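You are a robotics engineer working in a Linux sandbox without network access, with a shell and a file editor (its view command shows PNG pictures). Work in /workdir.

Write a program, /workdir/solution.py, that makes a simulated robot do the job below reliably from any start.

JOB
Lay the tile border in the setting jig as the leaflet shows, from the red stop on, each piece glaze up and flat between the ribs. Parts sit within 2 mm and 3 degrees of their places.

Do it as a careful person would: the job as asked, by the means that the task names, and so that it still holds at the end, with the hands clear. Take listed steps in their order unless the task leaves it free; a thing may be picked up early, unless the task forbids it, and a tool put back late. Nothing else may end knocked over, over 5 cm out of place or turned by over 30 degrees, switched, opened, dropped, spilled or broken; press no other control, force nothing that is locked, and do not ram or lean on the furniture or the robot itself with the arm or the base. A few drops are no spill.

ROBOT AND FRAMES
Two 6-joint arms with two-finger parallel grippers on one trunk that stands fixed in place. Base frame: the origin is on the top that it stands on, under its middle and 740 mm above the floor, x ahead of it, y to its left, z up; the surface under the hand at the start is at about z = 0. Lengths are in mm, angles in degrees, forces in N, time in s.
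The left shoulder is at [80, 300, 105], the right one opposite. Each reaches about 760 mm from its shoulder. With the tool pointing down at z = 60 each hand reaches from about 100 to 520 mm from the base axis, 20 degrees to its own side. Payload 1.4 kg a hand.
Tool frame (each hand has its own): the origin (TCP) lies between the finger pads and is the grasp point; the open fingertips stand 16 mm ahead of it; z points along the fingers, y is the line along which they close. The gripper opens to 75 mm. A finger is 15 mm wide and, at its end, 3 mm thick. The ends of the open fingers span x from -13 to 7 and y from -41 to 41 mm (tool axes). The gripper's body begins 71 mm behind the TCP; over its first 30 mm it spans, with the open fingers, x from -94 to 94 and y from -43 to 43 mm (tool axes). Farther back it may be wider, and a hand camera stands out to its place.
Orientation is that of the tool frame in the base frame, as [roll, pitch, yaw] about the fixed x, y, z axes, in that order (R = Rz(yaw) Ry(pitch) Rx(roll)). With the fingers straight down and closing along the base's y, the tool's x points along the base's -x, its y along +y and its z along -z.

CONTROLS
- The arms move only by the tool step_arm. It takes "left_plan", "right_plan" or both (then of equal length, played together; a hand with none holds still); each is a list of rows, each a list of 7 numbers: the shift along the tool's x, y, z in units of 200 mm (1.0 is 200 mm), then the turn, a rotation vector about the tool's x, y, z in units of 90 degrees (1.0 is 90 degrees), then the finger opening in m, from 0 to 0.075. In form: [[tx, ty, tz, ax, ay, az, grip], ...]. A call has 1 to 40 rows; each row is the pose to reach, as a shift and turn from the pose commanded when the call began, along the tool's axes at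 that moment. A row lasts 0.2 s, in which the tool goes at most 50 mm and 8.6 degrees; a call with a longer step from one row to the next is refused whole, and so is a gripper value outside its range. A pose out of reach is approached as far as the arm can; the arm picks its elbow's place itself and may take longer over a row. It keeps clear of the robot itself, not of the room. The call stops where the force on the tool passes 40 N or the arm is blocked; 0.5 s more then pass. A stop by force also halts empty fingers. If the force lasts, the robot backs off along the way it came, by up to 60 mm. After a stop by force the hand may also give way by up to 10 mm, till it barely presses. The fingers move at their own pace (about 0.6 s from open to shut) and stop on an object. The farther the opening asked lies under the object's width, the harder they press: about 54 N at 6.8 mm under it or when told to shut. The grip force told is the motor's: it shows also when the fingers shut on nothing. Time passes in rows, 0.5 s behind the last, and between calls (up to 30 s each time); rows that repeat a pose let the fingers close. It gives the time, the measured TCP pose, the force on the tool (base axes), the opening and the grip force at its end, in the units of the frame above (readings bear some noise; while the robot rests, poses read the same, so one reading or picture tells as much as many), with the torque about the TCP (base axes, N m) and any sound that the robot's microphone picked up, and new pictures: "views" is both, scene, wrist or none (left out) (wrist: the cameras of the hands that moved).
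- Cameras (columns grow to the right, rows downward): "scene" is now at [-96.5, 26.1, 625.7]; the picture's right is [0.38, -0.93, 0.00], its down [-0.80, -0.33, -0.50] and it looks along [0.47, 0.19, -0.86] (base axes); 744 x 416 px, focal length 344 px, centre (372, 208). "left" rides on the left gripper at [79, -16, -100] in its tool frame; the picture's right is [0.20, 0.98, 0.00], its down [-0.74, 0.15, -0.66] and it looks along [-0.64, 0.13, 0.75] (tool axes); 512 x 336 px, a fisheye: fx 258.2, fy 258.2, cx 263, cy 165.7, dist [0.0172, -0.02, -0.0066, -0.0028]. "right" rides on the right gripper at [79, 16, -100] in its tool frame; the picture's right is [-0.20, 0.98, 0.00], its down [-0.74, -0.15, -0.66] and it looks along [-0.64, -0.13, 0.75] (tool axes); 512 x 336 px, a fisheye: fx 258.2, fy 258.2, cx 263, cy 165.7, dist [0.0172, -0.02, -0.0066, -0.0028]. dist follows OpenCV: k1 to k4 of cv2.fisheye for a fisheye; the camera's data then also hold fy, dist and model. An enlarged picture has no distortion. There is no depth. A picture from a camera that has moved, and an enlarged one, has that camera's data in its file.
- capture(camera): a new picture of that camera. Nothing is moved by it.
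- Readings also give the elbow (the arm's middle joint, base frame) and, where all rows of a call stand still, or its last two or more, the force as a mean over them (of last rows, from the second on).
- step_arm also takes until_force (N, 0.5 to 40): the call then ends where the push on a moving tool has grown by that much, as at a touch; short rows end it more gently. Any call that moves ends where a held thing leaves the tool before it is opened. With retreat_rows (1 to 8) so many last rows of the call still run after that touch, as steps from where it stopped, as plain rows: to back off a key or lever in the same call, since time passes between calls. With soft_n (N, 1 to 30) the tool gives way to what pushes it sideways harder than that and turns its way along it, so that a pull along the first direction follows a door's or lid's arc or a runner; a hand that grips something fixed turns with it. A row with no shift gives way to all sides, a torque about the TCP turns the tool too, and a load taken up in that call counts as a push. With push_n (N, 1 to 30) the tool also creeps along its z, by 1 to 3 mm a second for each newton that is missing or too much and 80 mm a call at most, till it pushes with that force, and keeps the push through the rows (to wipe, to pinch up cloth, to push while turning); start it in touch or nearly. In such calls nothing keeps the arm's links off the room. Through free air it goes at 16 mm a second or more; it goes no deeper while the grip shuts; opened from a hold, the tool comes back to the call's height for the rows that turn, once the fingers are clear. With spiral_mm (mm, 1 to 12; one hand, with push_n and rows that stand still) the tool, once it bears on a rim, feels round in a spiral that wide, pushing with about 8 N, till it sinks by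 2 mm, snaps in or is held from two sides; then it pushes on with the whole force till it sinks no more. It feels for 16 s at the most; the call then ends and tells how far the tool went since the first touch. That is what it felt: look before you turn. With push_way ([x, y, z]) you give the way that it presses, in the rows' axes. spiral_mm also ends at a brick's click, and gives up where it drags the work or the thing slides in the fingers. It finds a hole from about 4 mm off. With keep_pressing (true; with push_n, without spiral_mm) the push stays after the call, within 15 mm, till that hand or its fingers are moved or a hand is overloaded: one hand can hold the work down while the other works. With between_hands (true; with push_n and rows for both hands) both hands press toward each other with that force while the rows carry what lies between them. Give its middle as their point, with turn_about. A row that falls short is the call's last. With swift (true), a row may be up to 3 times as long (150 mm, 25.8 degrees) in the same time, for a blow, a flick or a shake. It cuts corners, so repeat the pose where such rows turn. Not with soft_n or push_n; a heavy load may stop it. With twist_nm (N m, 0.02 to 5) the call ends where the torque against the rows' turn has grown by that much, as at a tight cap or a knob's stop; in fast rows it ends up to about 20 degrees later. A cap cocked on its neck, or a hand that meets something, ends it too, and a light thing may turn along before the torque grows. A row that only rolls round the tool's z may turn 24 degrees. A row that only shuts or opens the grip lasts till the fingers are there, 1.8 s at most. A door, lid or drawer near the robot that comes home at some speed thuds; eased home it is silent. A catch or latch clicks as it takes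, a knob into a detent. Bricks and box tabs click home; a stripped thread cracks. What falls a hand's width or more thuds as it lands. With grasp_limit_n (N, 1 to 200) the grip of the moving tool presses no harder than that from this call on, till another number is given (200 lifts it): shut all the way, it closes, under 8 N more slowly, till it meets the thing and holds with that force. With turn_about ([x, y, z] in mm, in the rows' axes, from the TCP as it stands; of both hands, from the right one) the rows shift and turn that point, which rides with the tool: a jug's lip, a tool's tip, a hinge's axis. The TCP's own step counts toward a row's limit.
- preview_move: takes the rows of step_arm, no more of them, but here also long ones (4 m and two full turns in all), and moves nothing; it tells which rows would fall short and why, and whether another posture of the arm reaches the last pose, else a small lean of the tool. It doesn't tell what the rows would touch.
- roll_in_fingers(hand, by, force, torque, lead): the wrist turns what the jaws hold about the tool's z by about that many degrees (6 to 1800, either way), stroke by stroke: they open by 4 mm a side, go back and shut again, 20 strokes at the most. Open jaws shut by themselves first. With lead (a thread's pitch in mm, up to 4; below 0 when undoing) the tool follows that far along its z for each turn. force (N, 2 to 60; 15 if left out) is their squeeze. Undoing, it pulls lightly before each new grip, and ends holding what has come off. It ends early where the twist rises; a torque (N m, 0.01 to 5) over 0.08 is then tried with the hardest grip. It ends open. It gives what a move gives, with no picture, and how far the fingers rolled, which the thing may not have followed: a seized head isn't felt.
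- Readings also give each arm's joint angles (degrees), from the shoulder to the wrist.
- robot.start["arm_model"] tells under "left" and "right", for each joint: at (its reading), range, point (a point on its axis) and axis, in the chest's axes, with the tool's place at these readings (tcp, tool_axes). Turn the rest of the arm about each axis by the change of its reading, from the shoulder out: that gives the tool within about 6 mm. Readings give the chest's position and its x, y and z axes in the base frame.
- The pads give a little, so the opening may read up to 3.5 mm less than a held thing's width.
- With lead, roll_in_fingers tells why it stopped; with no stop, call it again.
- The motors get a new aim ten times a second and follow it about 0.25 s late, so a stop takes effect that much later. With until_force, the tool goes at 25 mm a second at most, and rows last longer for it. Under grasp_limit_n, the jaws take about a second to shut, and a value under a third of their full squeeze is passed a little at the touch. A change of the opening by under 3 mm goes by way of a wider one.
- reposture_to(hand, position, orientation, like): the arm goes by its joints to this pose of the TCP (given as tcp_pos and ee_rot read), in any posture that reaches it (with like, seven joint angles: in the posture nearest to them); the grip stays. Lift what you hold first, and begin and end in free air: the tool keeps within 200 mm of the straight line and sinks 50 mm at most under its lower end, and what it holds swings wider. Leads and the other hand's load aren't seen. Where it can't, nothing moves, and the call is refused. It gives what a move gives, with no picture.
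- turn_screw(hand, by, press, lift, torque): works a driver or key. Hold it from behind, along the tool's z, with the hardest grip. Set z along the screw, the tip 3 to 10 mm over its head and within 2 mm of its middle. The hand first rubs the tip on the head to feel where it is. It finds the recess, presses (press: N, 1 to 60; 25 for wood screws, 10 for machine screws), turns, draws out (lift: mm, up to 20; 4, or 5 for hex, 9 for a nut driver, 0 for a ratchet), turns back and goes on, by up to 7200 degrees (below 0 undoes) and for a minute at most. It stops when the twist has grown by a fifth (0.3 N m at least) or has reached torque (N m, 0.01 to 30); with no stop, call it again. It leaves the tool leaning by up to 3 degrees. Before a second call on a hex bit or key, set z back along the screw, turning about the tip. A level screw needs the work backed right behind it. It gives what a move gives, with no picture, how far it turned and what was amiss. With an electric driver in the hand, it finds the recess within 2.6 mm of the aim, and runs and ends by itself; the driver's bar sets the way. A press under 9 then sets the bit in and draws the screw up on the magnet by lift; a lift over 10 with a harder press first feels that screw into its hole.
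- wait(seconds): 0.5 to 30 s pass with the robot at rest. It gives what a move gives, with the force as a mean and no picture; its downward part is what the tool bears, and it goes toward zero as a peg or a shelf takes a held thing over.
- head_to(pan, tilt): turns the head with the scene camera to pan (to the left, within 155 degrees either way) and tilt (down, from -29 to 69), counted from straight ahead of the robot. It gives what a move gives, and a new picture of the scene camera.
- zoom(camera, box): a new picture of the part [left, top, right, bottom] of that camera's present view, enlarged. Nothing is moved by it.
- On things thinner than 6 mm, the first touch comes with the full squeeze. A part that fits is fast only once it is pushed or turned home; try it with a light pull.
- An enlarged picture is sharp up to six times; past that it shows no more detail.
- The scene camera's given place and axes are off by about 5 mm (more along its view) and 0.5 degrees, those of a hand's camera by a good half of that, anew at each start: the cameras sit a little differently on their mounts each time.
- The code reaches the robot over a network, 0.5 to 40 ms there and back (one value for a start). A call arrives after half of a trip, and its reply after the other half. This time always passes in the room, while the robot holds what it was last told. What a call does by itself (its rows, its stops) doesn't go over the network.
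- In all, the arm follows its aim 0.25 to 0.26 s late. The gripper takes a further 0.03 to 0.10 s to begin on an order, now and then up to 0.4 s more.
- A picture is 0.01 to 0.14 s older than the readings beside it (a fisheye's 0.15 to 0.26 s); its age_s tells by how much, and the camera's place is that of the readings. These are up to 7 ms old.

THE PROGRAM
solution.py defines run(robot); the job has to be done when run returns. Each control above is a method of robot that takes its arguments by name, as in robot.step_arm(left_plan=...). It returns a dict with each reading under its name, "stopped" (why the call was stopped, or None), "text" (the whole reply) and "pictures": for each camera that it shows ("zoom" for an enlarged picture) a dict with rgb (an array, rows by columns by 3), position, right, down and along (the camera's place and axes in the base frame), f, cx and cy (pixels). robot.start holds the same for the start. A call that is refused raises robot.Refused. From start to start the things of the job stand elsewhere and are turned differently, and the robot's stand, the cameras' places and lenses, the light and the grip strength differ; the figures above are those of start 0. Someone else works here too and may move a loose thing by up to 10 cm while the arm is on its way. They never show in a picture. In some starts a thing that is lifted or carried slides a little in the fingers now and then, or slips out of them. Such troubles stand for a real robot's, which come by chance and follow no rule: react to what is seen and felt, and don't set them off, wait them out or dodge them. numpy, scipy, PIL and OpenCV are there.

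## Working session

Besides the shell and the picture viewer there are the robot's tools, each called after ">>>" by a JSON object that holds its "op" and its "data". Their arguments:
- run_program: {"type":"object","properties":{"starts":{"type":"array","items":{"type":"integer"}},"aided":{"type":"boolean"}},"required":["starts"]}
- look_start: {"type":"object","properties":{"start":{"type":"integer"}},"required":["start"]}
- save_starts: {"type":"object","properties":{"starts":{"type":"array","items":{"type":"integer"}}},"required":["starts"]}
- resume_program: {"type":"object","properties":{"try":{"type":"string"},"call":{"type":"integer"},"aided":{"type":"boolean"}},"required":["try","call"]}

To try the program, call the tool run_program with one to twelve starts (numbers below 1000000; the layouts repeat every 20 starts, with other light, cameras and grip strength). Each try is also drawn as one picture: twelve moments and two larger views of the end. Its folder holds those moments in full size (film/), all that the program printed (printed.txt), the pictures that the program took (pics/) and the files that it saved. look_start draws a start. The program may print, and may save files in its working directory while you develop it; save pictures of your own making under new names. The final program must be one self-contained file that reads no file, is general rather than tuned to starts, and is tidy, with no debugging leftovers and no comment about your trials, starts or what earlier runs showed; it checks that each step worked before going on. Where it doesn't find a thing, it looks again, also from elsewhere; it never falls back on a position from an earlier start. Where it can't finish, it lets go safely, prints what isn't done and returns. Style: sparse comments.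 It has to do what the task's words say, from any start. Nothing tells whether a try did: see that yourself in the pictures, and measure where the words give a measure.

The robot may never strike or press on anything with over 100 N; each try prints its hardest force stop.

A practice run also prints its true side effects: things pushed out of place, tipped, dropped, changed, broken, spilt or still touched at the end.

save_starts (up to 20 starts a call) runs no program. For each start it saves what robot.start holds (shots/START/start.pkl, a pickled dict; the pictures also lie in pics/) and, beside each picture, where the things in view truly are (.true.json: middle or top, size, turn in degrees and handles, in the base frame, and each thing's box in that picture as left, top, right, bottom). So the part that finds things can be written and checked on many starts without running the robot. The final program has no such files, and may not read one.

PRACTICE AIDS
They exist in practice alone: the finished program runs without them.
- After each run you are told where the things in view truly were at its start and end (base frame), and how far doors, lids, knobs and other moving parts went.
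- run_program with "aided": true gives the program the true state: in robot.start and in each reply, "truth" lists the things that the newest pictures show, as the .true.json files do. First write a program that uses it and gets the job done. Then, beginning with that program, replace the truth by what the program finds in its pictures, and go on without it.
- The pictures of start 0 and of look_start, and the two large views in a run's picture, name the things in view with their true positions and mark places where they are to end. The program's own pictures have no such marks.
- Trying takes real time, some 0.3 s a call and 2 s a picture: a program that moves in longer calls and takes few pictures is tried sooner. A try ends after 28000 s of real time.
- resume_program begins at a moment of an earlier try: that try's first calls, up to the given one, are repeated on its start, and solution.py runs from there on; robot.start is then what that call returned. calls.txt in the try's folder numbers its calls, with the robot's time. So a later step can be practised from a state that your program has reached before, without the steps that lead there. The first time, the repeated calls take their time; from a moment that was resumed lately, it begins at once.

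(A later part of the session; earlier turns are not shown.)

View /workdir/v/ends.png

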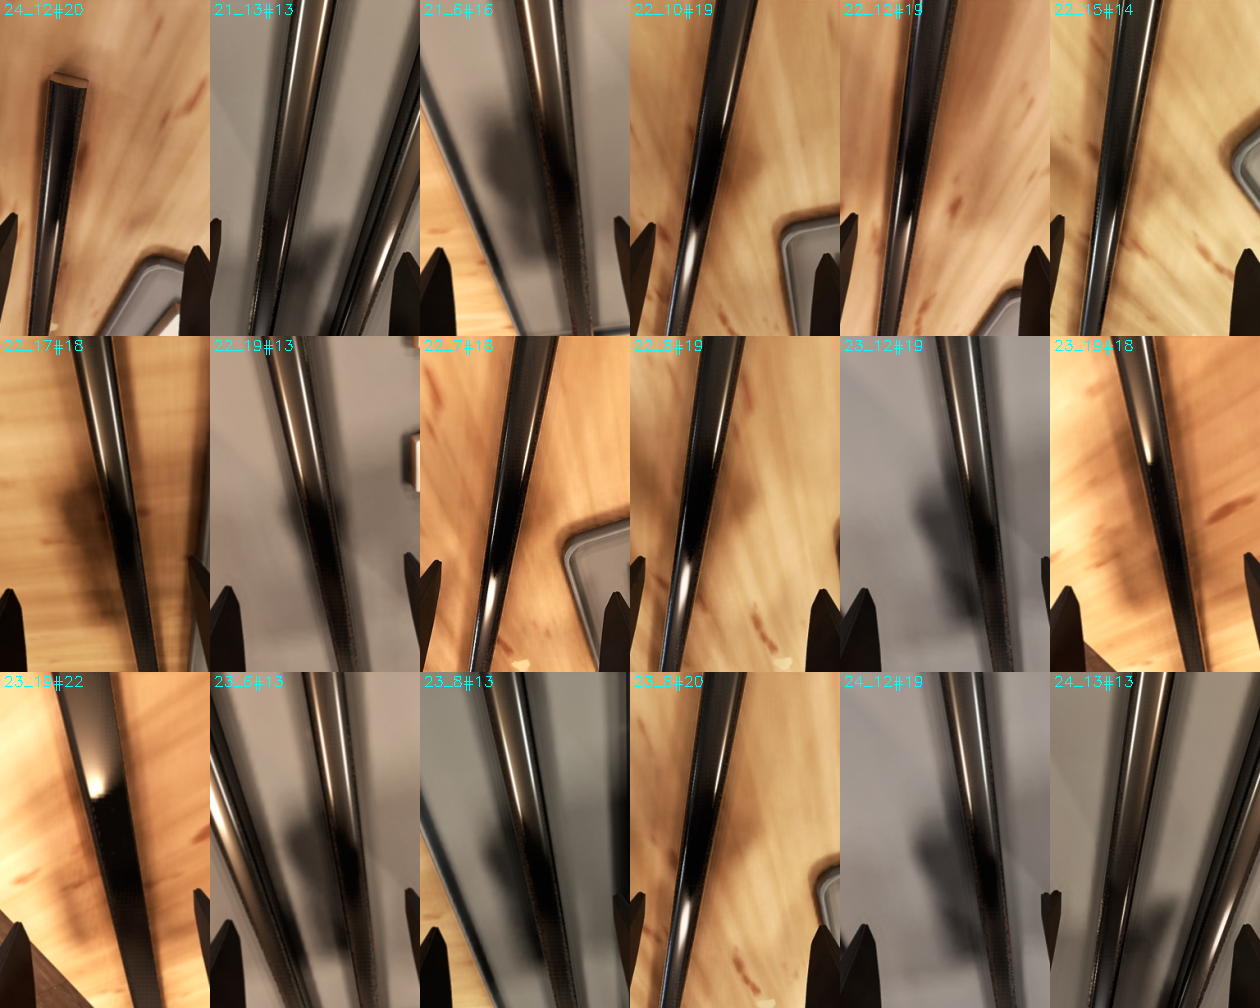

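```bash
cd /workdir && cat build.sh && wc -l src/*.py src_dbg/*.py
```

```text
#!/bin/bash
cd /workdir
python - "$@" <<'P'
import sys,glob
s='\n\n'.join(open(f).read().rstrip('\n')+'\n' for f in sorted(glob.glob('src/*.py')))
if sys.argv[1:]:
    s+=open('src_dbg/z_debug.py').read()
    for extra in sys.argv[2:]: s+='\n'+(open(extra).read() if extra.endswith('.py') else extra)+'\n'
open('solution.py','w').write(s); compile(s,'solution.py','exec')
P
   97 src/a_geometry.py
  261 src/b_vision.py
  365 src/c_arm.py
  233 src/d_scene.py
  217 src/e_plan.py
  487 src/f_job.py
   20 src_dbg/inject.py
   16 src_dbg/topple.py
  121 src_dbg/z_debug.py
 1817 total
```

```bash
cd /workdir && cat src/a_geometry.py src/b_vision.py
```

```text
"""Lays the tile border in the setting jig.

The head camera finds the jig and the pieces. Each arm calibrates itself on the jig's ribs, and the hand cameras
measure every grasp and every placement. Pieces out of the laying arm's reach are passed over by way of the table.
Lengths are in mm, angles in radians.
"""
import itertools
from contextlib import suppress
from dataclasses import dataclass

import cv2
import numpy as np
from scipy import ndimage
from scipy.linalg import block_diag
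from scipy.spatial import ConvexHull
from scipy.spatial.transform import Rotation

DEG = np.pi / 180
inv = np.linalg.inv
norm = np.linalg.norm

# The leaflet's order from the red stop on; the two liners follow.
BORDER = [("blue", "narrow"), ("white", "square"), ("orange", "narrow"), ("green", "square"),
          ("orange", "narrow"), ("white", "square"), ("blue", "narrow"), ("green", "square"),
          ("black", "liner"), ("black", "liner")]
SIZE = {"narrow": (23, 48, 12), "square": (48, 48, 12), "liner": (308, 16, 22), "fallen liner": (308, 22, 16)}
JOINT = 3.4
JIG_SIZE = (340, 124, 31)
JIG_FLOOR = 22.0
TRAY_FLOOR = 4.0
BOUNDS = np.cumsum([0] + [SIZE[form][0] + JOINT for _, form in BORDER[:8]])
BOUNDS = BOUNDS - BOUNDS[-1] / 2
SLOTS = [(x, 0, 0) for x in (BOUNDS[1:] + BOUNDS[:-1]) / 2] + [(0, s * (32 + JOINT), 0) for s in (-1, 1)]


# ---------------------------------------------------------------- geometry

def shift(x=0.0, y=0.0, z=0.0):
    T = np.eye(4)
    T[:3, 3] = x, y, z
    return T


def turn(axis, angle):
    T = np.eye(4)
    i, j = (axis + 1) % 3, (axis + 2) % 3
    T[i, i] = T[j, j] = np.cos(angle)
    T[j, i] = np.sin(angle)
    T[i, j] = -T[j, i]
    return T


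def flat_pose(x, y, z, yaw):
    return shift(x, y, z) @ turn(2, yaw)


def from_vector(v):
    T = shift(*v[:3])
    T[:3, :3] = Rotation.from_rotvec(v[3:]).as_matrix()
    return T


def to_vector(T):
    return np.r_[T[:3, 3], Rotation.from_matrix(T[:3, :3]).as_rotvec()]


def apply(T, X):
    return np.asarray(X, float) @ T[:3, :3].T + T[:3, 3]


def yaw_of(T):
    return np.arctan2(T[1, 0], T[0, 0])


def tilt_of(T):
    return np.arccos(np.clip(T[2, 2], -1, 1))


def pose_distance(A, B):
    return norm(to_vector(inv(A) @ B) * np.repeat([1, 150], 3))


def spread(xy, z, tilt, yaw):
    """Standard deviations of a pose, the angles given in degrees."""
    return np.array([xy, xy, z, tilt * DEG, tilt * DEG, yaw * DEG])


def corners(T, size):
    return apply(T, [(i * size[0] / 2, j * size[1] / 2, 0) for i in (-1, 1) for j in (-1, 1)])


def box_distance(T, size, X):
    """Distance, seen from above, from the points X to a box."""
    local = (np.asarray(X)[..., :2] - T[:2, 3]) @ turn(2, yaw_of(T))[:2, :2]
    return norm(np.maximum(abs(local) - np.array(size[:2]) / 2, 0), axis=-1)


# ---------------------------------------------------------------- pictures and edge models

ANY, YELLOW, DARK = range(3)
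TILE_BEVEL, GLAZE_LINE = 0.9, 9.8
MIRRORING, GRAZE = 0.4, 0.78


class View:
    """An undistorted picture and its camera's pose."""

    def __init__(self, picture, pose=None):
        self.rgb = picture["rgb"].astype(np.float32)
        self.f, self.centre = picture["f"], np.array([picture["cx"], picture["cy"]])
        self.pose = camera_pose(picture) if pose is None else pose
        self.blocked = np.zeros(self.rgb.shape[:2], np.uint8)

    def project(self, X):
        c = apply(inv(self.pose), X)
        return c[..., :2] / np.maximum(c[..., 2:], 1e-3) * self.f + self.centre

    def sample(self, image, pixels):
        """Values of the image at the pixels, and which of these lie inside it."""
        p = (pixels - 0.5).astype(np.float32)
        inside = ((p >= 0) & (p <= np.array(image.shape[1::-1]) - 1)).all(-1)
        rows = p.reshape(-1, p.shape[-2], 2)
        values = cv2.remap(image, rows[..., 0], rows[..., 1], cv2.INTER_LINEAR, borderMode=cv2.BORDER_REPLICATE)
        return values.reshape(p.shape[:-1] + image.shape[2:]), inside

    def block(self, X):
        """Marks what a convex body with these corners hides."""
        outline = cv2.convexHull(np.clip(self.project(X), -9999, 9999).astype(np.int32))
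        cv2.fillConvexPoly(self.blocked, outline, 1)


def camera_pose(picture):
    T = shift(*picture["position"])
    u, _, v = np.linalg.svd(np.array([picture["right"], picture["down"], picture["along"]]).T)
    T[:3, :3] = u @ v
    return T


def yellowness(rgb):
    r, g, b = rgb[..., 0], rgb[..., 1], rgb[..., 2]
    return np.minimum(r, g) - b - 0.5 * abs(r - g)


def edge_points(a, b, outward, kind, step, slack, glazed=False):
    """Rows of (point, half of its stretch, outward direction, kind, slack, glazed, label) along the edge from a to b.
    The whole edge may show a slack's width off its place; a glazed outline may also shrink, as its rim mirrors."""
    a, b = np.asarray(a, float), np.asarray(b, float)
    n = max(1, round(norm(b - a) / step))
    X = a + (b - a) * (np.arange(n)[:, None] + 0.5) / n
    return np.c_[X, np.tile(np.r_[(b - a) / n * 0.4, outward, kind, slack, glazed, hash((*a, *b))], (n, 1))]


def hidden_by(T, size, eye, X, margin=0.6):
    """Which of the points X a box hides from the eye."""
    e, d = apply(inv(T), eye), (X - eye) @ T[:3, :3] + 1e-9
    half = np.array(size) / 2
    t = (np.array([-half - margin, half + margin])[:, None] + [0, 0, half[2]] - e) / d
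    return t.min(0).max(-1) < np.minimum(t.max(0).min(-1), 1)


def outline(hull, eye):
    """The ends and the outward direction of each edge that bounds a convex body as the eye sees it."""
    facing = hull.equations @ np.r_[eye, 1] > 0
    for face in np.flatnonzero(facing):
        for k, other in enumerate(hull.neighbors[face]):
            a, b = hull.points[np.delete(hull.simplices[face], k)]
            if not facing[other] and norm(a - b) > 1.5:
                outward = np.cross(b - a, a - eye)
                yield a, b, outward * np.sign(outward @ (a - hull.points.mean(0))) / norm(outward)


class TileShape:
    """A tile, without the edges under a given height. A shape's origin is the middle of its underside."""

    def __init__(self, form, lowest=-1):
        self.form, self.half, self.lowest = form, np.array(SIZE[form][:2]) / 2, lowest
        h, bevel = SIZE[form][2], TILE_BEVEL
        rings = ((0, 0), (0, h - bevel), (0.3 * bevel, h - 0.3 * bevel), (bevel, h))
        self.hull = ConvexHull(np.vstack([corners(shift(0, 0, z), 2 * (self.half - cut)) for cut, z in rings]))

    def edges(self, eye):
        rows = [edge_points(a, b, outward, ANY, 2.5, 0.12, min(a[2], b[2]) > GLAZE_LINE)
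                for a, b, outward in outline(self.hull, eye)]
        for axis, sign in itertools.product((0, 1), (-1, 1)):
            outward, along = np.eye(3)[axis] * sign, np.eye(3)[1 - axis] * (self.half[1 - axis] - 1)
            middle = outward * self.half[axis] + [0, 0, GLAZE_LINE]
            if (eye - middle) @ outward > 0.15 * norm(eye - middle):
                rows.append(edge_points(middle - along, middle + along, [0, 0, 1], ANY, 2.5, 0.35))
        rows = np.vstack(rows)
        return rows[rows[:, 2] > self.lowest]


class LinerShape:
    """A liner's dark outline. Seen from above, its flat sides mirror their surroundings and do not count."""

    def __init__(self, form, ends):
        self.form, self.ends, (length, width, height) = form, ends, SIZE[form]
        self.shoulder = height - width / 2
        arc = [(width / 2 * np.cos(t), self.shoulder + width / 2 * np.sin(t)) for t in np.linspace(0, np.pi, 13)]
        self.hull, self.undercut = (
            ConvexHull([(x, y, z) for x in (-length / 2, length / 2) for y, z in arc + [(-foot, 0), (foot, 0)]])
            for foot in (width / 2, width / 2 - MIRRORING * self.shoulder))

    def edges(self, eye):
        rows, steep = [], abs(eye[1]) < MIRRORING * (eye[2] - self.shoulder)
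        for a, b, outward in outline(self.undercut if steep else self.hull, eye):
            if norm(a - b) < 99:
                rows += [edge_points(a, b, outward, DARK, 1.4, 0.12, True)] * self.ends
            elif a[2] > self.shoulder:
                rows.append(edge_points(a, b, outward, DARK, 8, 0.12, True))
            else:
                rows.append(edge_points(a, b, outward, DARK, 12, 0.8 if a[2] else 1.5))
        rows = np.vstack(rows)
        rays = rows[:, :3] - eye
        return rows[abs(rays[:, 0]) < GRAZE * norm(rays, axis=1)]


SHAPES = {form: LinerShape(form, False) if "liner" in form else TileShape(form) for form in SIZE}
WHOLE = {**SHAPES, "liner": LinerShape("liner", True)}
TOPS = {form: TileShape(form, 6) for form in ("narrow", "square")}


class JigShape:
    """The yellow ribs and frame, with the pieces laid so far; the origin is the middle of the floor."""

    def __init__(self, laid=()):
        self.laid = dict(laid)
        rib = np.array([[-0.9, 0], [-0.9, 3.2], [0, 4], [0.9, 3.2], [0.9, 0]])
        frame = np.array([[0, 0], [0, 5.9], [-4.3, 5.9], [-4.4, 0]])
        self.bars = [(1, 22, rib + [x, 0]) for x in BOUNDS[1:-1]]
        for sign in (-1, 1):
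            self.bars += [(0, 152, rib + [sign * (24 + JOINT / 2), 0]),
                          (0, 153, (frame + [48.6, 0]) * [sign, 1]), (1, 43, (frame + [159.1, 0]) * [sign, 1])]

    def edges(self, eye):
        rows = []
        for axis, half, section in self.bars:
            along, across = np.eye(3)[axis], np.eye(3)[1 - axis]
            angle = np.arctan2(section[:, 0] - eye[1 - axis], eye[2] - section[:, 1])
            for sign, k in ((-1, angle.argmin()), (1, angle.argmax())):
                if section[k, 1] > 0:
                    middle = across * section[k, 0] + [0, 0, section[k, 1]]
                    rows.append(edge_points(middle - along * half, middle + along * half, across * sign, YELLOW, 6, 0.06))
        rows = np.vstack(rows)
        owner = np.full(len(rows), -1)
        for slot, T in self.laid.items():
            if BORDER[slot][1] != "liner":
                E = TOPS[BORDER[slot][1]].edges(apply(inv(T), eye))[::2]
                turned = [E[:, k:k + 3] @ T[:3, :3].T for k in (3, 6)]
                rows = np.r_[rows, np.c_[apply(T, E[:, :3]), *turned, E[:, 9:] * [1, 0, 1, 1] + [0, 0.4, 0, 1e9 * slot]]]
                owner = np.r_[owner, np.full(len(E), slot)]
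        keep = np.ones(len(rows), bool)
        for slot, T in self.laid.items():
            keep &= (owner == slot) | ~hidden_by(T, SIZE[BORDER[slot][1]], eye, rows[:, :3], 0.3)
        return rows[keep]


# ---------------------------------------------------------------- fitting a model to pictures

@dataclass
class Fit:
    pose: np.ndarray
    information: np.ndarray
    points: np.ndarray
    found: np.ndarray

    def support(self, where=slice(None)):
        """The share of the expected edge points that the pictures bear out."""
        found = self.found[where]
        return found.sum() / max(len(found), 6)


def trace(view, shape, T, pivot, sigma, least, boxes):
    """Edge strength across each visible model edge, and how a change of the pose moves that edge."""
    eye = view.pose[:3, 3]
    E = shape.edges(apply(inv(T), eye))
    X = apply(T, E[:, :3])
    at = view.project(X)
    blocked, keep = view.sample(view.blocked, at)
    keep &= blocked == 0
    for box, size in boxes:
        keep &= ~hidden_by(box, size, eye, X)
    E, X, at = E[keep], X[keep], at[keep]
    if not len(E):
        return None
    along = view.project(apply(T, E[:, :3] + E[:, 3:6] * 0.1)) * 10 - at * 10
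    normal = along[:, ::-1] * [-1, 1] / (norm(along, axis=1, keepdims=True) + 1e-9)
    normal *= np.sign(((view.project(apply(T, E[:, :3] + E[:, 6:9] * 0.1)) - at) * normal).sum(1))[:, None]
    moved = [apply(T @ pivot @ from_vector(step) @ inv(pivot), E[:, :3]) for step in np.eye(6) * 1e-4]
    jacobian = np.array([((view.project(Y) - at) * normal).sum(1) for Y in moved]).T / 1e-4
    reach = int(np.clip(3 * np.percentile(norm(jacobian * sigma, axis=1), 80), least, 130))
    offsets = np.arange(-reach - 1, reach + 1.1, 0.5)
    grid = (at[:, None, None] + np.linspace(-1, 1, 5)[:, None, None] * along[:, None, None]
            + offsets[:, None] * normal[:, None, None])
    profile = view.sample(view.rgb, grid)[0].mean(1)
    inner, outer = profile[:, :-4], profile[:, 4:]
    level = 0.5 * (inner + outer).mean(-1) + 0.3 * np.median(view.rgb[::8, ::8]) + 5
    kind = E[:, 9:10]
    strength = np.select([kind == YELLOW, kind == DARK], [yellowness(inner) - yellowness(outer), (outer - inner).mean(-1)],
                         norm(outer - inner, axis=-1)) / level
    scale = view.f / norm(X - eye, axis=1, keepdims=True)
    bias = np.c_[0.5 * E[:, 11:12] * scale, (E[:, 12:] == np.unique(E[:, 12])) * np.hypot(E[:, 10:11] * scale, 0.1)]
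    return E[:, :3], jacobian, np.maximum(strength, 0), reach, bias


def anneal(traces, sigma):
    """The change of pose that lays the most model points on edges."""
    rng = np.random.default_rng(0)
    V = rng.normal(size=(3000, 6)) * sigma * 1.3
    for stage in range(9):
        noise, score = 0.35 * 0.7 ** stage, -0.5 * ((V / sigma) ** 2).sum(1) / 300
        for _, jacobian, strength, reach, _ in traces:
            peaks = np.where(strength >= ndimage.maximum_filter1d(strength, 5, axis=1), np.tanh(strength / 0.25), 0)
            width = max(2.5, noise * reach * 0.5)
            bell = -np.minimum((np.arange(-int(width * 2), int(width * 2) + 1) / width) ** 2 / 2, 9)[None]
            soft = np.exp(ndimage.grey_dilation(np.log(peaks + 1e-4), structure=bell))
            index = np.clip(np.rint((V @ jacobian.T + reach) * 2).astype(int), 0, 4 * reach)
            score += soft[np.arange(len(soft)), index].sum(1) / sum(len(t[0]) for t in traces)
        best = V[np.argsort(-score)[:50]]
        V = np.r_[best, np.repeat(best, 20, 0) + rng.normal(size=(1000, 6)) * sigma * noise]
    return best[0]


def polish(traces, away, sigma):
    """A robust least-squares step of the pose, whose prior lies a step of -away from it, to the nearest edges."""
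    points, jacobian, strength = (np.concatenate([t[k] for t in traces]) for k in range(3))
    jacobian = np.c_[jacobian, np.concatenate([t[4][:, 0] for t in traces]), block_diag(*[t[4][:, 1:] for t in traces])]
    offsets, rows = np.arange(-4, 4.1, 0.5), np.arange(len(points))
    k = (strength * np.exp(-offsets ** 2 / 10))[:, 1:-1].argmax(1) + 1
    for _ in range(2):
        k = np.clip(k + np.argmax([strength[rows, k + d] for d in (-1, 0, 1)], 0) - 1, 1, len(offsets) - 2)
    a, b, c = (strength[rows, k + d] for d in (-1, 0, 1))
    offset = offsets[k] + 0.25 * np.clip((c - a) / np.maximum(2 * b - a - c, 1e-6), -1, 1)
    biases = np.ones(jacobian.shape[1] - 6)
    prior, away, step, seen = np.r_[sigma ** -2, biases], np.r_[away, 0 * biases], np.zeros(jacobian.shape[1]), b > 0.07
    for scale in (2.0, 1.4, 1.0, 0.7, 0.7):
        weight = 2 * seen * np.minimum(b / 0.2, 1) / (1 + ((offset - jacobian @ step) / scale) ** 2) ** 2
        H = jacobian.T @ (jacobian * weight[:, None])
        step = np.linalg.solve(H + np.diag(prior), jacobian.T @ (weight * offset) - prior * away)
    information = H[:6, :6] - H[:6, 6:] @ np.linalg.solve(H[6:, 6:] + np.diag(biases), H[6:, :6])
    return step[:6], Fit(None, information, points, seen & (abs(offset - jacobian @ step) < 0.8))


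def fit(shape, T, views, sigma, pivot=(0, 0, 0), boxes=(), search=2):
    """Refines the pose T, which is known to within sigma about the pivot, so that the shape matches the views."""
    pivot, prior = shift(*pivot), T
    result = Fit(T, np.zeros((6, 6)), np.zeros((0, 3)), np.zeros(0, bool))
    for stage in range(search + 3):
        width = sigma * 0.5 ** stage if stage < search else 0
        traces = [t for view in views if (t := trace(view, shape, T, pivot, width, 4, boxes))]
        if not traces:
            break
        if stage < search:
            step = anneal(traces, width)
        else:
            step, result = polish(traces, to_vector(inv(prior @ pivot) @ T @ pivot), sigma)
        T = result.pose = T @ pivot @ from_vector(step) @ inv(pivot)
    return result
```

```bash
cd /workdir && cat src/c_arm.py
```

```text
# ---------------------------------------------------------------- the arms' geometry

BASES = {"left": np.array([60, 300, 105]), "right": np.array([60, -300, 105])}
LINKS = [(shift(), 2), (shift(20), 1), (shift(0, 0, 264), 1), (shift(245, 0, 60), 1), (shift(0, 0, -74), 0), (shift(), 2)]
DOWN = turn(1, np.pi)
TOOL = shift(-44, 0, -166.3) @ DOWN
LIMITS = np.array([[-148, -88, -58, -178, -88, -118], [148, 118, 85, -2, 88, 118]]) * DEG
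MASSES = [(1, 1.4, (0, 0, 130)), (2, 1.0, (125, 0, 50)), (3, 0.45, (0, 0, -50)), (5, 0.9, (-10, 0, -60))]
TIP = 16.4
TIP_CORNERS = np.array([(-1, 0, TIP), (6, 0, TIP)])
APEX = np.array([6.3, 1.4, 15.7])
FINGER = np.array([(x, y, z) for z, xs, ys in ((16.5, (-2, 7), (-0.7, 3.5)), (-8, (-20, 7), (-0.7, 10)),
                                               (-55, (-52, 12), (-0.7, 26))) for x in xs for y in ys])
OPEN = 75.0
TOUCH = 18


def link_poses(side, q):
    poses = [shift(*BASES[side])]
    for (offset, axis), angle in zip(LINKS, q):
        poses.append(poses[-1] @ offset @ turn(axis, angle))
    return poses[1:]


def forward(side, q):
    return link_poses(side, q)[-1] @ TOOL


def inverse(side, T):
    """Joint angles for a tool pose; the elbow comes out straight if it is too far."""
    wrist = T @ inv(TOOL)
    w = wrist[:3, 3] - BASES[side]
    azimuth = np.arctan2(w[1], w[0])
    M = turn(2, -azimuth) @ wrist
    pitch = np.arctan2(M[0, 2], M[2, 2])
    x, z = np.hypot(w[0], w[1]) - 20 + 74 * np.sin(pitch), w[2] + 74 * np.cos(pitch)
    upper, lower = 264, np.hypot(245, 60)
    bend = np.arccos(np.clip((x * x + z * z - upper ** 2 - lower ** 2) / (2 * upper * lower), -1, 1))
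    shoulder = np.arctan2(x, z) - np.arctan2(lower * np.sin(bend), upper + lower * np.cos(bend))
    elbow = bend - np.arctan2(245, 60)
    return np.array([azimuth, shoulder, elbow, pitch - shoulder - elbow, np.arcsin(np.clip(-M[1, 2], -1, 1)),
                     np.arctan2(M[1, 0], M[1, 1])])


def tip_height(T):
    return apply(T, TIP_CORNERS)[:, 2].min()


def joint_margin(q):
    return min((q - LIMITS[0]).min(), (LIMITS[1] - q).min()) / DEG


def gravity_torques(side, q):
    poses, torques = link_poses(side, q), np.zeros(6)
    for link, mass, centre in MASSES:
        at = apply(poses[link], centre)
        for k in range(1, link + 1):
            lever, axis = at - poses[k][:3, 3], poses[k][:3, LINKS[k][1]]
            torques[k] += 0.00981 * mass * (lever[0] * axis[1] - lever[1] * axis[0])
    return torques


def to_polar(side, T):
    """Azimuth, radius and height about an arm's base, and the hand's spin, pitch and roll."""
    x, y = T[:2, 3] - BASES[side][:2]
    azimuth = np.arctan2(y, x)
    angles = Rotation.from_matrix((turn(2, -azimuth) @ T @ DOWN)[:3, :3]).as_euler("ZYX")
    return np.r_[azimuth, np.hypot(x, y), T[2, 3], angles]


def from_polar(side, c):
    return (flat_pose(*BASES[side][:2], c[2], c[0]) @ shift(c[1]) @ turn(2, c[3]) @ turn(1, c[4]) @ turn(0, c[5]) @ DOWN)


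def steps_between(A, B, length, angle):
    v = to_vector(inv(A) @ B)
    return int(max(norm(v[:3]) / length, norm(v[3:]) / angle)) + 1


def line(A, B, length=20, angle=5 * DEG):
    v, n = to_vector(inv(A) @ B), steps_between(A, B, length, angle)
    return [A @ from_vector(v * k / n) for k in range(1, n + 1)]


def arc(side, a, b, pace):
    """Poses from one polar pose to another, with a soft start and stop."""
    d = abs(b - a)
    n = int(1.5 / pace * max(np.hypot(d[0] * max(a[1], b[1]), norm(d[1:3])) / 38,
                      (abs((b - a)[[0, 3]].sum()) + d[4:].sum()) / (7.5 * DEG), d[3] / (12 * DEG))) + 1
    s = np.arange(1, n + 1) / n
    return [from_polar(side, a + (b - a) * t) for t in s * s * (3 - 2 * s)]


# ---------------------------------------------------------------- self-calibration

FOOT, OFFSET, SAG, MOUNT, STRAY = (slice(k, k + 6) for k in range(0, 30, 6))
TARGET = slice(30, 34)


class Estimator:
    """A Kalman filter over the errors of an arm (its foot's pose, joint offsets and sag, its camera's mount, and what
    these leave unexplained at the present pose) and the place (x, y, z, yaw) of the thing that it is working on."""

    def __init__(self, side, camera):
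        self.side, self.nominal_camera = side, camera
        self.mean, self.covariance = np.zeros(34), np.zeros((34, 34))
        self.reset(FOOT, [0, 0, 0, 0, -0.7 * DEG, 0], spread(4, 1.5, 0.5, 0))
        self.reset(OFFSET, 0, np.array([1.2, 1, 1.2, 2.5, 2.5, 3]) * DEG)
        self.reset(SAG, np.array([0, 0.02, 0.02, 0.8, 0.5, 0]) * DEG, np.array([0, 0.06, 0.08, 0.4, 0.5, 0]) * DEG)
        self.reset(MOUNT, 0, spread(2.5, 4, 0.4, 0.4))

    def reset(self, part, mean, sigma):
        self.mean[part] = mean
        self.covariance[part], self.covariance[:, part] = 0, 0
        self.covariance[part, part] = np.diag(np.square(sigma))

    def aim(self, T, xy, z, yaw):
        self.reset(TARGET, [*T[:3, 3], yaw_of(T)], [xy, xy, z, yaw * DEG])

    def target(self):
        return flat_pose(*self.mean[TARGET])

    def tool(self, q, x):
        q = q + x[OFFSET] + x[SAG] * gravity_torques(self.side, q)
        return self.foot(x) @ forward(self.side, q) @ from_vector(x[STRAY])

    def foot(self, x):
        return shift(*BASES[self.side]) @ from_vector(x[FOOT]) @ shift(*-BASES[self.side])

    def camera(self, x):
        return self.nominal_camera @ from_vector(x[MOUNT])

    def joints_for(self, T):
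        """The joint readings at which the tool truly is at T."""
        x = self.mean
        q = inverse(self.side, inv(self.foot(x)) @ T @ inv(from_vector(x[STRAY]))) - x[OFFSET]
        return q - x[SAG] * gravity_torques(self.side, q)

    def linearise(self, residual, x):
        r = residual(x)
        return r, np.array([residual(x + d) - r for d in np.eye(len(x)) * 1e-5]).T / 1e-5

    def update(self, residual, noise, gate=40):
        """Takes in a measurement unless it is too unlikely."""
        x, P = self.mean, self.covariance
        for _ in range(3):
            r, J = self.linearise(residual, x)
            weight, innovation = inv(J @ P @ J.T + noise), J @ (x - self.mean) - r
            x = self.mean + P @ J.T @ weight @ innovation
        if innovation @ weight @ innovation > gate:
            return False
        self.mean, self.covariance = x, P - P @ J.T @ weight @ J @ P
        return True

    def discrepancy(self, q, seen, pivot):
        """The residual between the target's pose as the camera saw it and as the state predicts it."""
        P = shift(*pivot)
        return lambda x: to_vector(inv(flat_pose(*x[TARGET]) @ P) @ self.tool(q, x) @ self.camera(x) @ seen @ P)

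    def uncertainty(self, q, pivot):
        expected = inv(self.tool(q, self.mean) @ self.camera(self.mean)) @ self.target()
        J = self.linearise(self.discrepancy(q, expected, pivot), self.mean)[1]
        return np.sqrt(np.diag(J @ self.covariance @ J.T))


def find_fingertips(views):
    """Pixels of the two open fingers' tips, which are the topmost things that stay dark in all the views."""
    brightest = np.max([view.rgb.mean(-1) for view in views], 0)
    view, tips = views[0], []
    for sign in (-1, 1):
        apex = APEX * [1, sign, 1] + [0, sign * OPEN / 2, 0]
        u, v = view.project(apply(view.pose @ inv(view.mount), apex))
        left, top = int(u) - 45, int(v) - 40
        patch = cv2.resize(brightest[top:top + 100, left:left + 90], None, fx=4, fy=4, interpolation=cv2.INTER_LINEAR)
        labels = ndimage.label(patch < np.percentile(patch, [3, 50]).mean())[0]
        rows, columns = np.nonzero(labels == np.bincount(labels[-1], minlength=2)[1:].argmax() + 1)
        if len(rows) and rows.min() > 0:
            tips.append((apex, np.array([columns[rows < rows.min() + 12].mean() + 0.5, rows.min()]) / 4 + [left, top]))
    return tips


# ---------------------------------------------------------------- an arm

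# How far a held piece may be from where it was gripped, if it stayed and if it slid, and the rounds of search.
TILE_PLAY = [((0.7, 0.5, 0.5, 0.6, 0.7, 0.6), 1), ((2.5, 0.5, 2, 1.2, 3.5, 1.2), 2)]
LINER_PLAY = [((0.1, 0.4, 0.3, 0.3, 0.8, 0.3), 1), ((0.1, 0.4, 1, 0.3, 3, 0.4), 2)]


class Trouble(Exception):
    """A step did not work out; the job goes on after a new look."""


class Arm:
    """Moves in true poses, as far as the estimator knows them. It keeps the piece that it holds, that piece's pose in
    the tool's frame (hold), and the jig's pose as its own camera last measured it."""

    def __init__(self, robot, side):
        self.robot, self.side = robot, side
        self.grip, self.held, self.hold, self.first_hold, self.jig = OPEN, None, None, None, None
        self.read(robot.start)
        self.estimator = Estimator(side, inv(self.reading) @ camera_pose(robot.start["pictures"][side]))
        self.command, self.in_step, self.lead = self.reading, False, np.zeros(6)

    def read(self, reply):
        self.reading = shift(*reply[self.side + "_tcp_pos"])
        self.reading[:3, :3] = Rotation.from_euler("xyz", reply[self.side + "_ee_rot"], degrees=True).as_matrix()
        self.q = inverse(self.side, self.reading)
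        self.opening = reply[self.side + "_opening"]

    def pose(self):
        return self.estimator.tool(self.q, self.estimator.mean)

    def margin(self, T):
        return joint_margin(self.estimator.joints_for(T))

    def follow(self, poses, **options):
        """Runs through the poses; false if the arm was stopped or fell short."""
        return self.send([forward(self.side, self.estimator.joints_for(T) + self.lead) for T in poses], **options)

    def send(self, commands, **options):
        commands = [T for A, B in zip([self.command] + commands, commands) for T in line(A, B, 48, 8.4 * DEG)]
        commands += commands[-1:] * 2
        for first in range(0, len(commands), 20):
            batch = commands[first:first + 20]
            rows = [to_vector(inv(self.command) @ T) / np.repeat([200, 90 * DEG], 3) for T in batch]
            plan = [[*map(float, row), self.grip / 1000] for row in rows]
            reply = self.robot.step_arm(**{self.side + "_plan": plan}, **options)
            self.read(reply)
            if reply["stopped"] or "out of reach" in reply["text"]:
                self.command, self.in_step, self.lead = self.reading, False, np.zeros(6)
                return False
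            self.command = batch[-1]
        return True

    def resume(self):
        """The commanded pose is unknown at first and after a stop; this sets it."""
        if not self.in_step:
            self.command, self.in_step = self.reading, True
            angles = Rotation.from_matrix(self.reading[:3, :3]).as_euler("xyz", degrees=True)
            self.read(self.robot.reposture_to(hand=self.side, position=self.reading[:3, 3].tolist(),
                                              orientation=angles.tolist()))

    def move(self, T, **options):
        """Moves in a straight line."""
        self.resume()
        start = self.estimator.tool(inverse(self.side, self.command) - self.lead, self.estimator.mean)
        return self.follow(line(start, T, 12), **options)

    def settle(self, T, tolerance, lever, vertical=2.0):
        """Moves to T and leads the command until the sticking joints rest near enough to it. The tolerance holds
        sideways for points up to a lever's length from the TCP."""
        for attempt in range(12):
            if not self.move(T, until_force=TOUCH):
                return False
            error = T[:3, 3] - self.pose()[:3, 3]
            twist = abs(to_vector(inv(self.pose()) @ T)[5])
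            if max(norm(error[:2]) / tolerance, twist * lever / tolerance, abs(error[2]) / vertical) < 1 + attempt / 10:
                break
            self.lead = np.clip(self.lead + 0.7 * (self.estimator.joints_for(T) - self.q), -1.5 * DEG, 1.5 * DEG)
        return True

    def sink(self, T):
        """Lowers the tool to T; tells by how much it stays too high."""
        for beyond in (0.7, 2, 3.5):
            if not self.move(shift(0, 0, -beyond) @ T, until_force=TOUCH) or self.pose()[2, 3] - T[2, 3] < 0.8:
                break
        return self.pose()[2, 3] - T[2, 3]

    def touch(self, T, above=0):
        """Lowers the fingertips, from up to that far above T, till they rest on something; tells by how much they then
        are higher than at T."""
        self.lead, height = np.zeros(6), np.inf
        for beyond in np.arange(4 - above, 14, 3):
            moved = self.move(shift(0, 0, -beyond) @ T, until_force=TOUCH)
            before, height = height, self.pose()[2, 3] - T[2, 3]
            if not moved or height + beyond > 5 and before - height < 1.5:
                break
        return tip_height(self.pose()) - tip_height(T)

    def slide(self, poses, way):
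        """Steps through the poses till the tool no longer follows along that way; false if it meets nothing."""
        reached = -np.inf
        for T in poses:
            if not self.move(T, until_force=TOUCH):
                return True
            before, reached = reached, way @ self.pose()[:3, 3]
            if way @ T[:3, 3] - reached > 6 and reached - before < 2:
                return True
        return False

    def note_touch(self):
        """Takes in that the fingertips rest on the surface under the estimator's target."""
        def residual(x):
            return apply(self.estimator.tool(self.q, x), TIP_CORNERS)[:, 2].min(keepdims=True) - x[TARGET][2]
        return self.estimator.update(residual, np.eye(1) * 0.2 ** 2, gate=12)

    def rise(self, height):
        """Lifts the tool straight up until the fingertips, and what they hold, are at least that high."""
        self.resume()
        T = self.pose()
        lowest = corners(T @ self.hold, self.held.size)[:, 2].min() if self.held else tip_height(T)
        if lowest < height - 3:
            self.lead, goal = np.zeros(6), shift(0, 0, height - lowest) @ T
            if self.move(goal) and self.held:
                self.settle(goal, 4, 0, 3)

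    def set_grip(self, opening, **options):
        self.resume()
        self.grip = opening
        return self.send([self.command] * 2, **options)

    def holds(self):
        return self.held is not None and -5 < self.opening - self.held.size[1] < 3

    def check_hold(self):
        if not self.holds():
            raise Trouble(f"the {self.held} is not in the fingers")

    def sight_held(self, view):
        """Measures how the piece sits in the fingers: as it was gripped, unless the view shows that it has slid."""
        order = [0, 1, 2, 3, 4, 5] if abs(self.hold[1, 0]) < 0.7 else [1, 0, 2, 4, 3, 5]
        stayed, slid = (fit(SHAPES[self.held.form], self.pose() @ self.first_hold, [view],
                            (np.array(sigma) * [1, 1, 1, DEG, DEG, DEG])[order], search=search)
                        for sigma, search in (LINER_PLAY if self.held.form == "liner" else TILE_PLAY))
        best = slid if slid.support() > stayed.support() + 0.1 else stayed
        if best.support() > (0.35 if self.held.form == "liner" else 0.6):
            self.hold = inv(self.pose()) @ best.pose
        elif self.held.form != "liner":
            raise Trouble(f"the {self.held} cannot be made out in the fingers")

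    def look(self):
        picture = self.robot.zoom(camera=self.side, box=[135, 0, 391, 256])["pictures"]["zoom"]
        self.estimator.reset(STRAY, 0, spread(0.5, 0.5, 0.2, 0.2))
        view = View(picture)
        view.mount = self.estimator.camera(self.estimator.mean)
        view.pose = self.pose() @ view.mount
        for sign in (-1, 1):
            view.block(apply(self.pose(), (FINGER + [0, self.opening / 2, 0]) * [1, sign, 1]))
        return view

    def measure(self, view, shape, pivot, least, boxes=()):
        """Finds the estimator's target in the view and corrects both; false if it is not there."""
        estimator = self.estimator
        sigma = np.hypot(estimator.uncertainty(self.q, pivot), spread(0.7, 0.7, 0.2, 0.2))
        search = int(np.clip(np.log2(sigma[:2].max()) + 0.5, 1, 3))
        result = fit(shape, estimator.target(), [view], sigma, pivot, boxes, search)
        if result.support() < least:
            return False
        noise = inv(result.information / 2 + np.diag(spread(99, 99, 99, 99) ** -2))
        noise += np.diag(spread(0.15, 0.2, 0.15, 0.05) ** 2)
        found = estimator.update(estimator.discrepancy(self.q, inv(view.pose) @ result.pose, pivot), noise)
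        view.mount = estimator.camera(estimator.mean)
        view.pose = self.pose() @ view.mount
        return found

    def locate_camera(self, views):
        """Corrects the camera's mount by where the fingertips show."""
        tips = find_fingertips(views)

        def residual(x):
            points = apply(inv(self.estimator.camera(x)), [apex for apex, _ in tips])
            return (points[:, :2] / points[:, 2:] * views[0].f + views[0].centre - [pixel for _, pixel in tips]).ravel()
        return len(tips) == 2 and self.estimator.update(residual, np.eye(4) * 0.7 ** 2)
```

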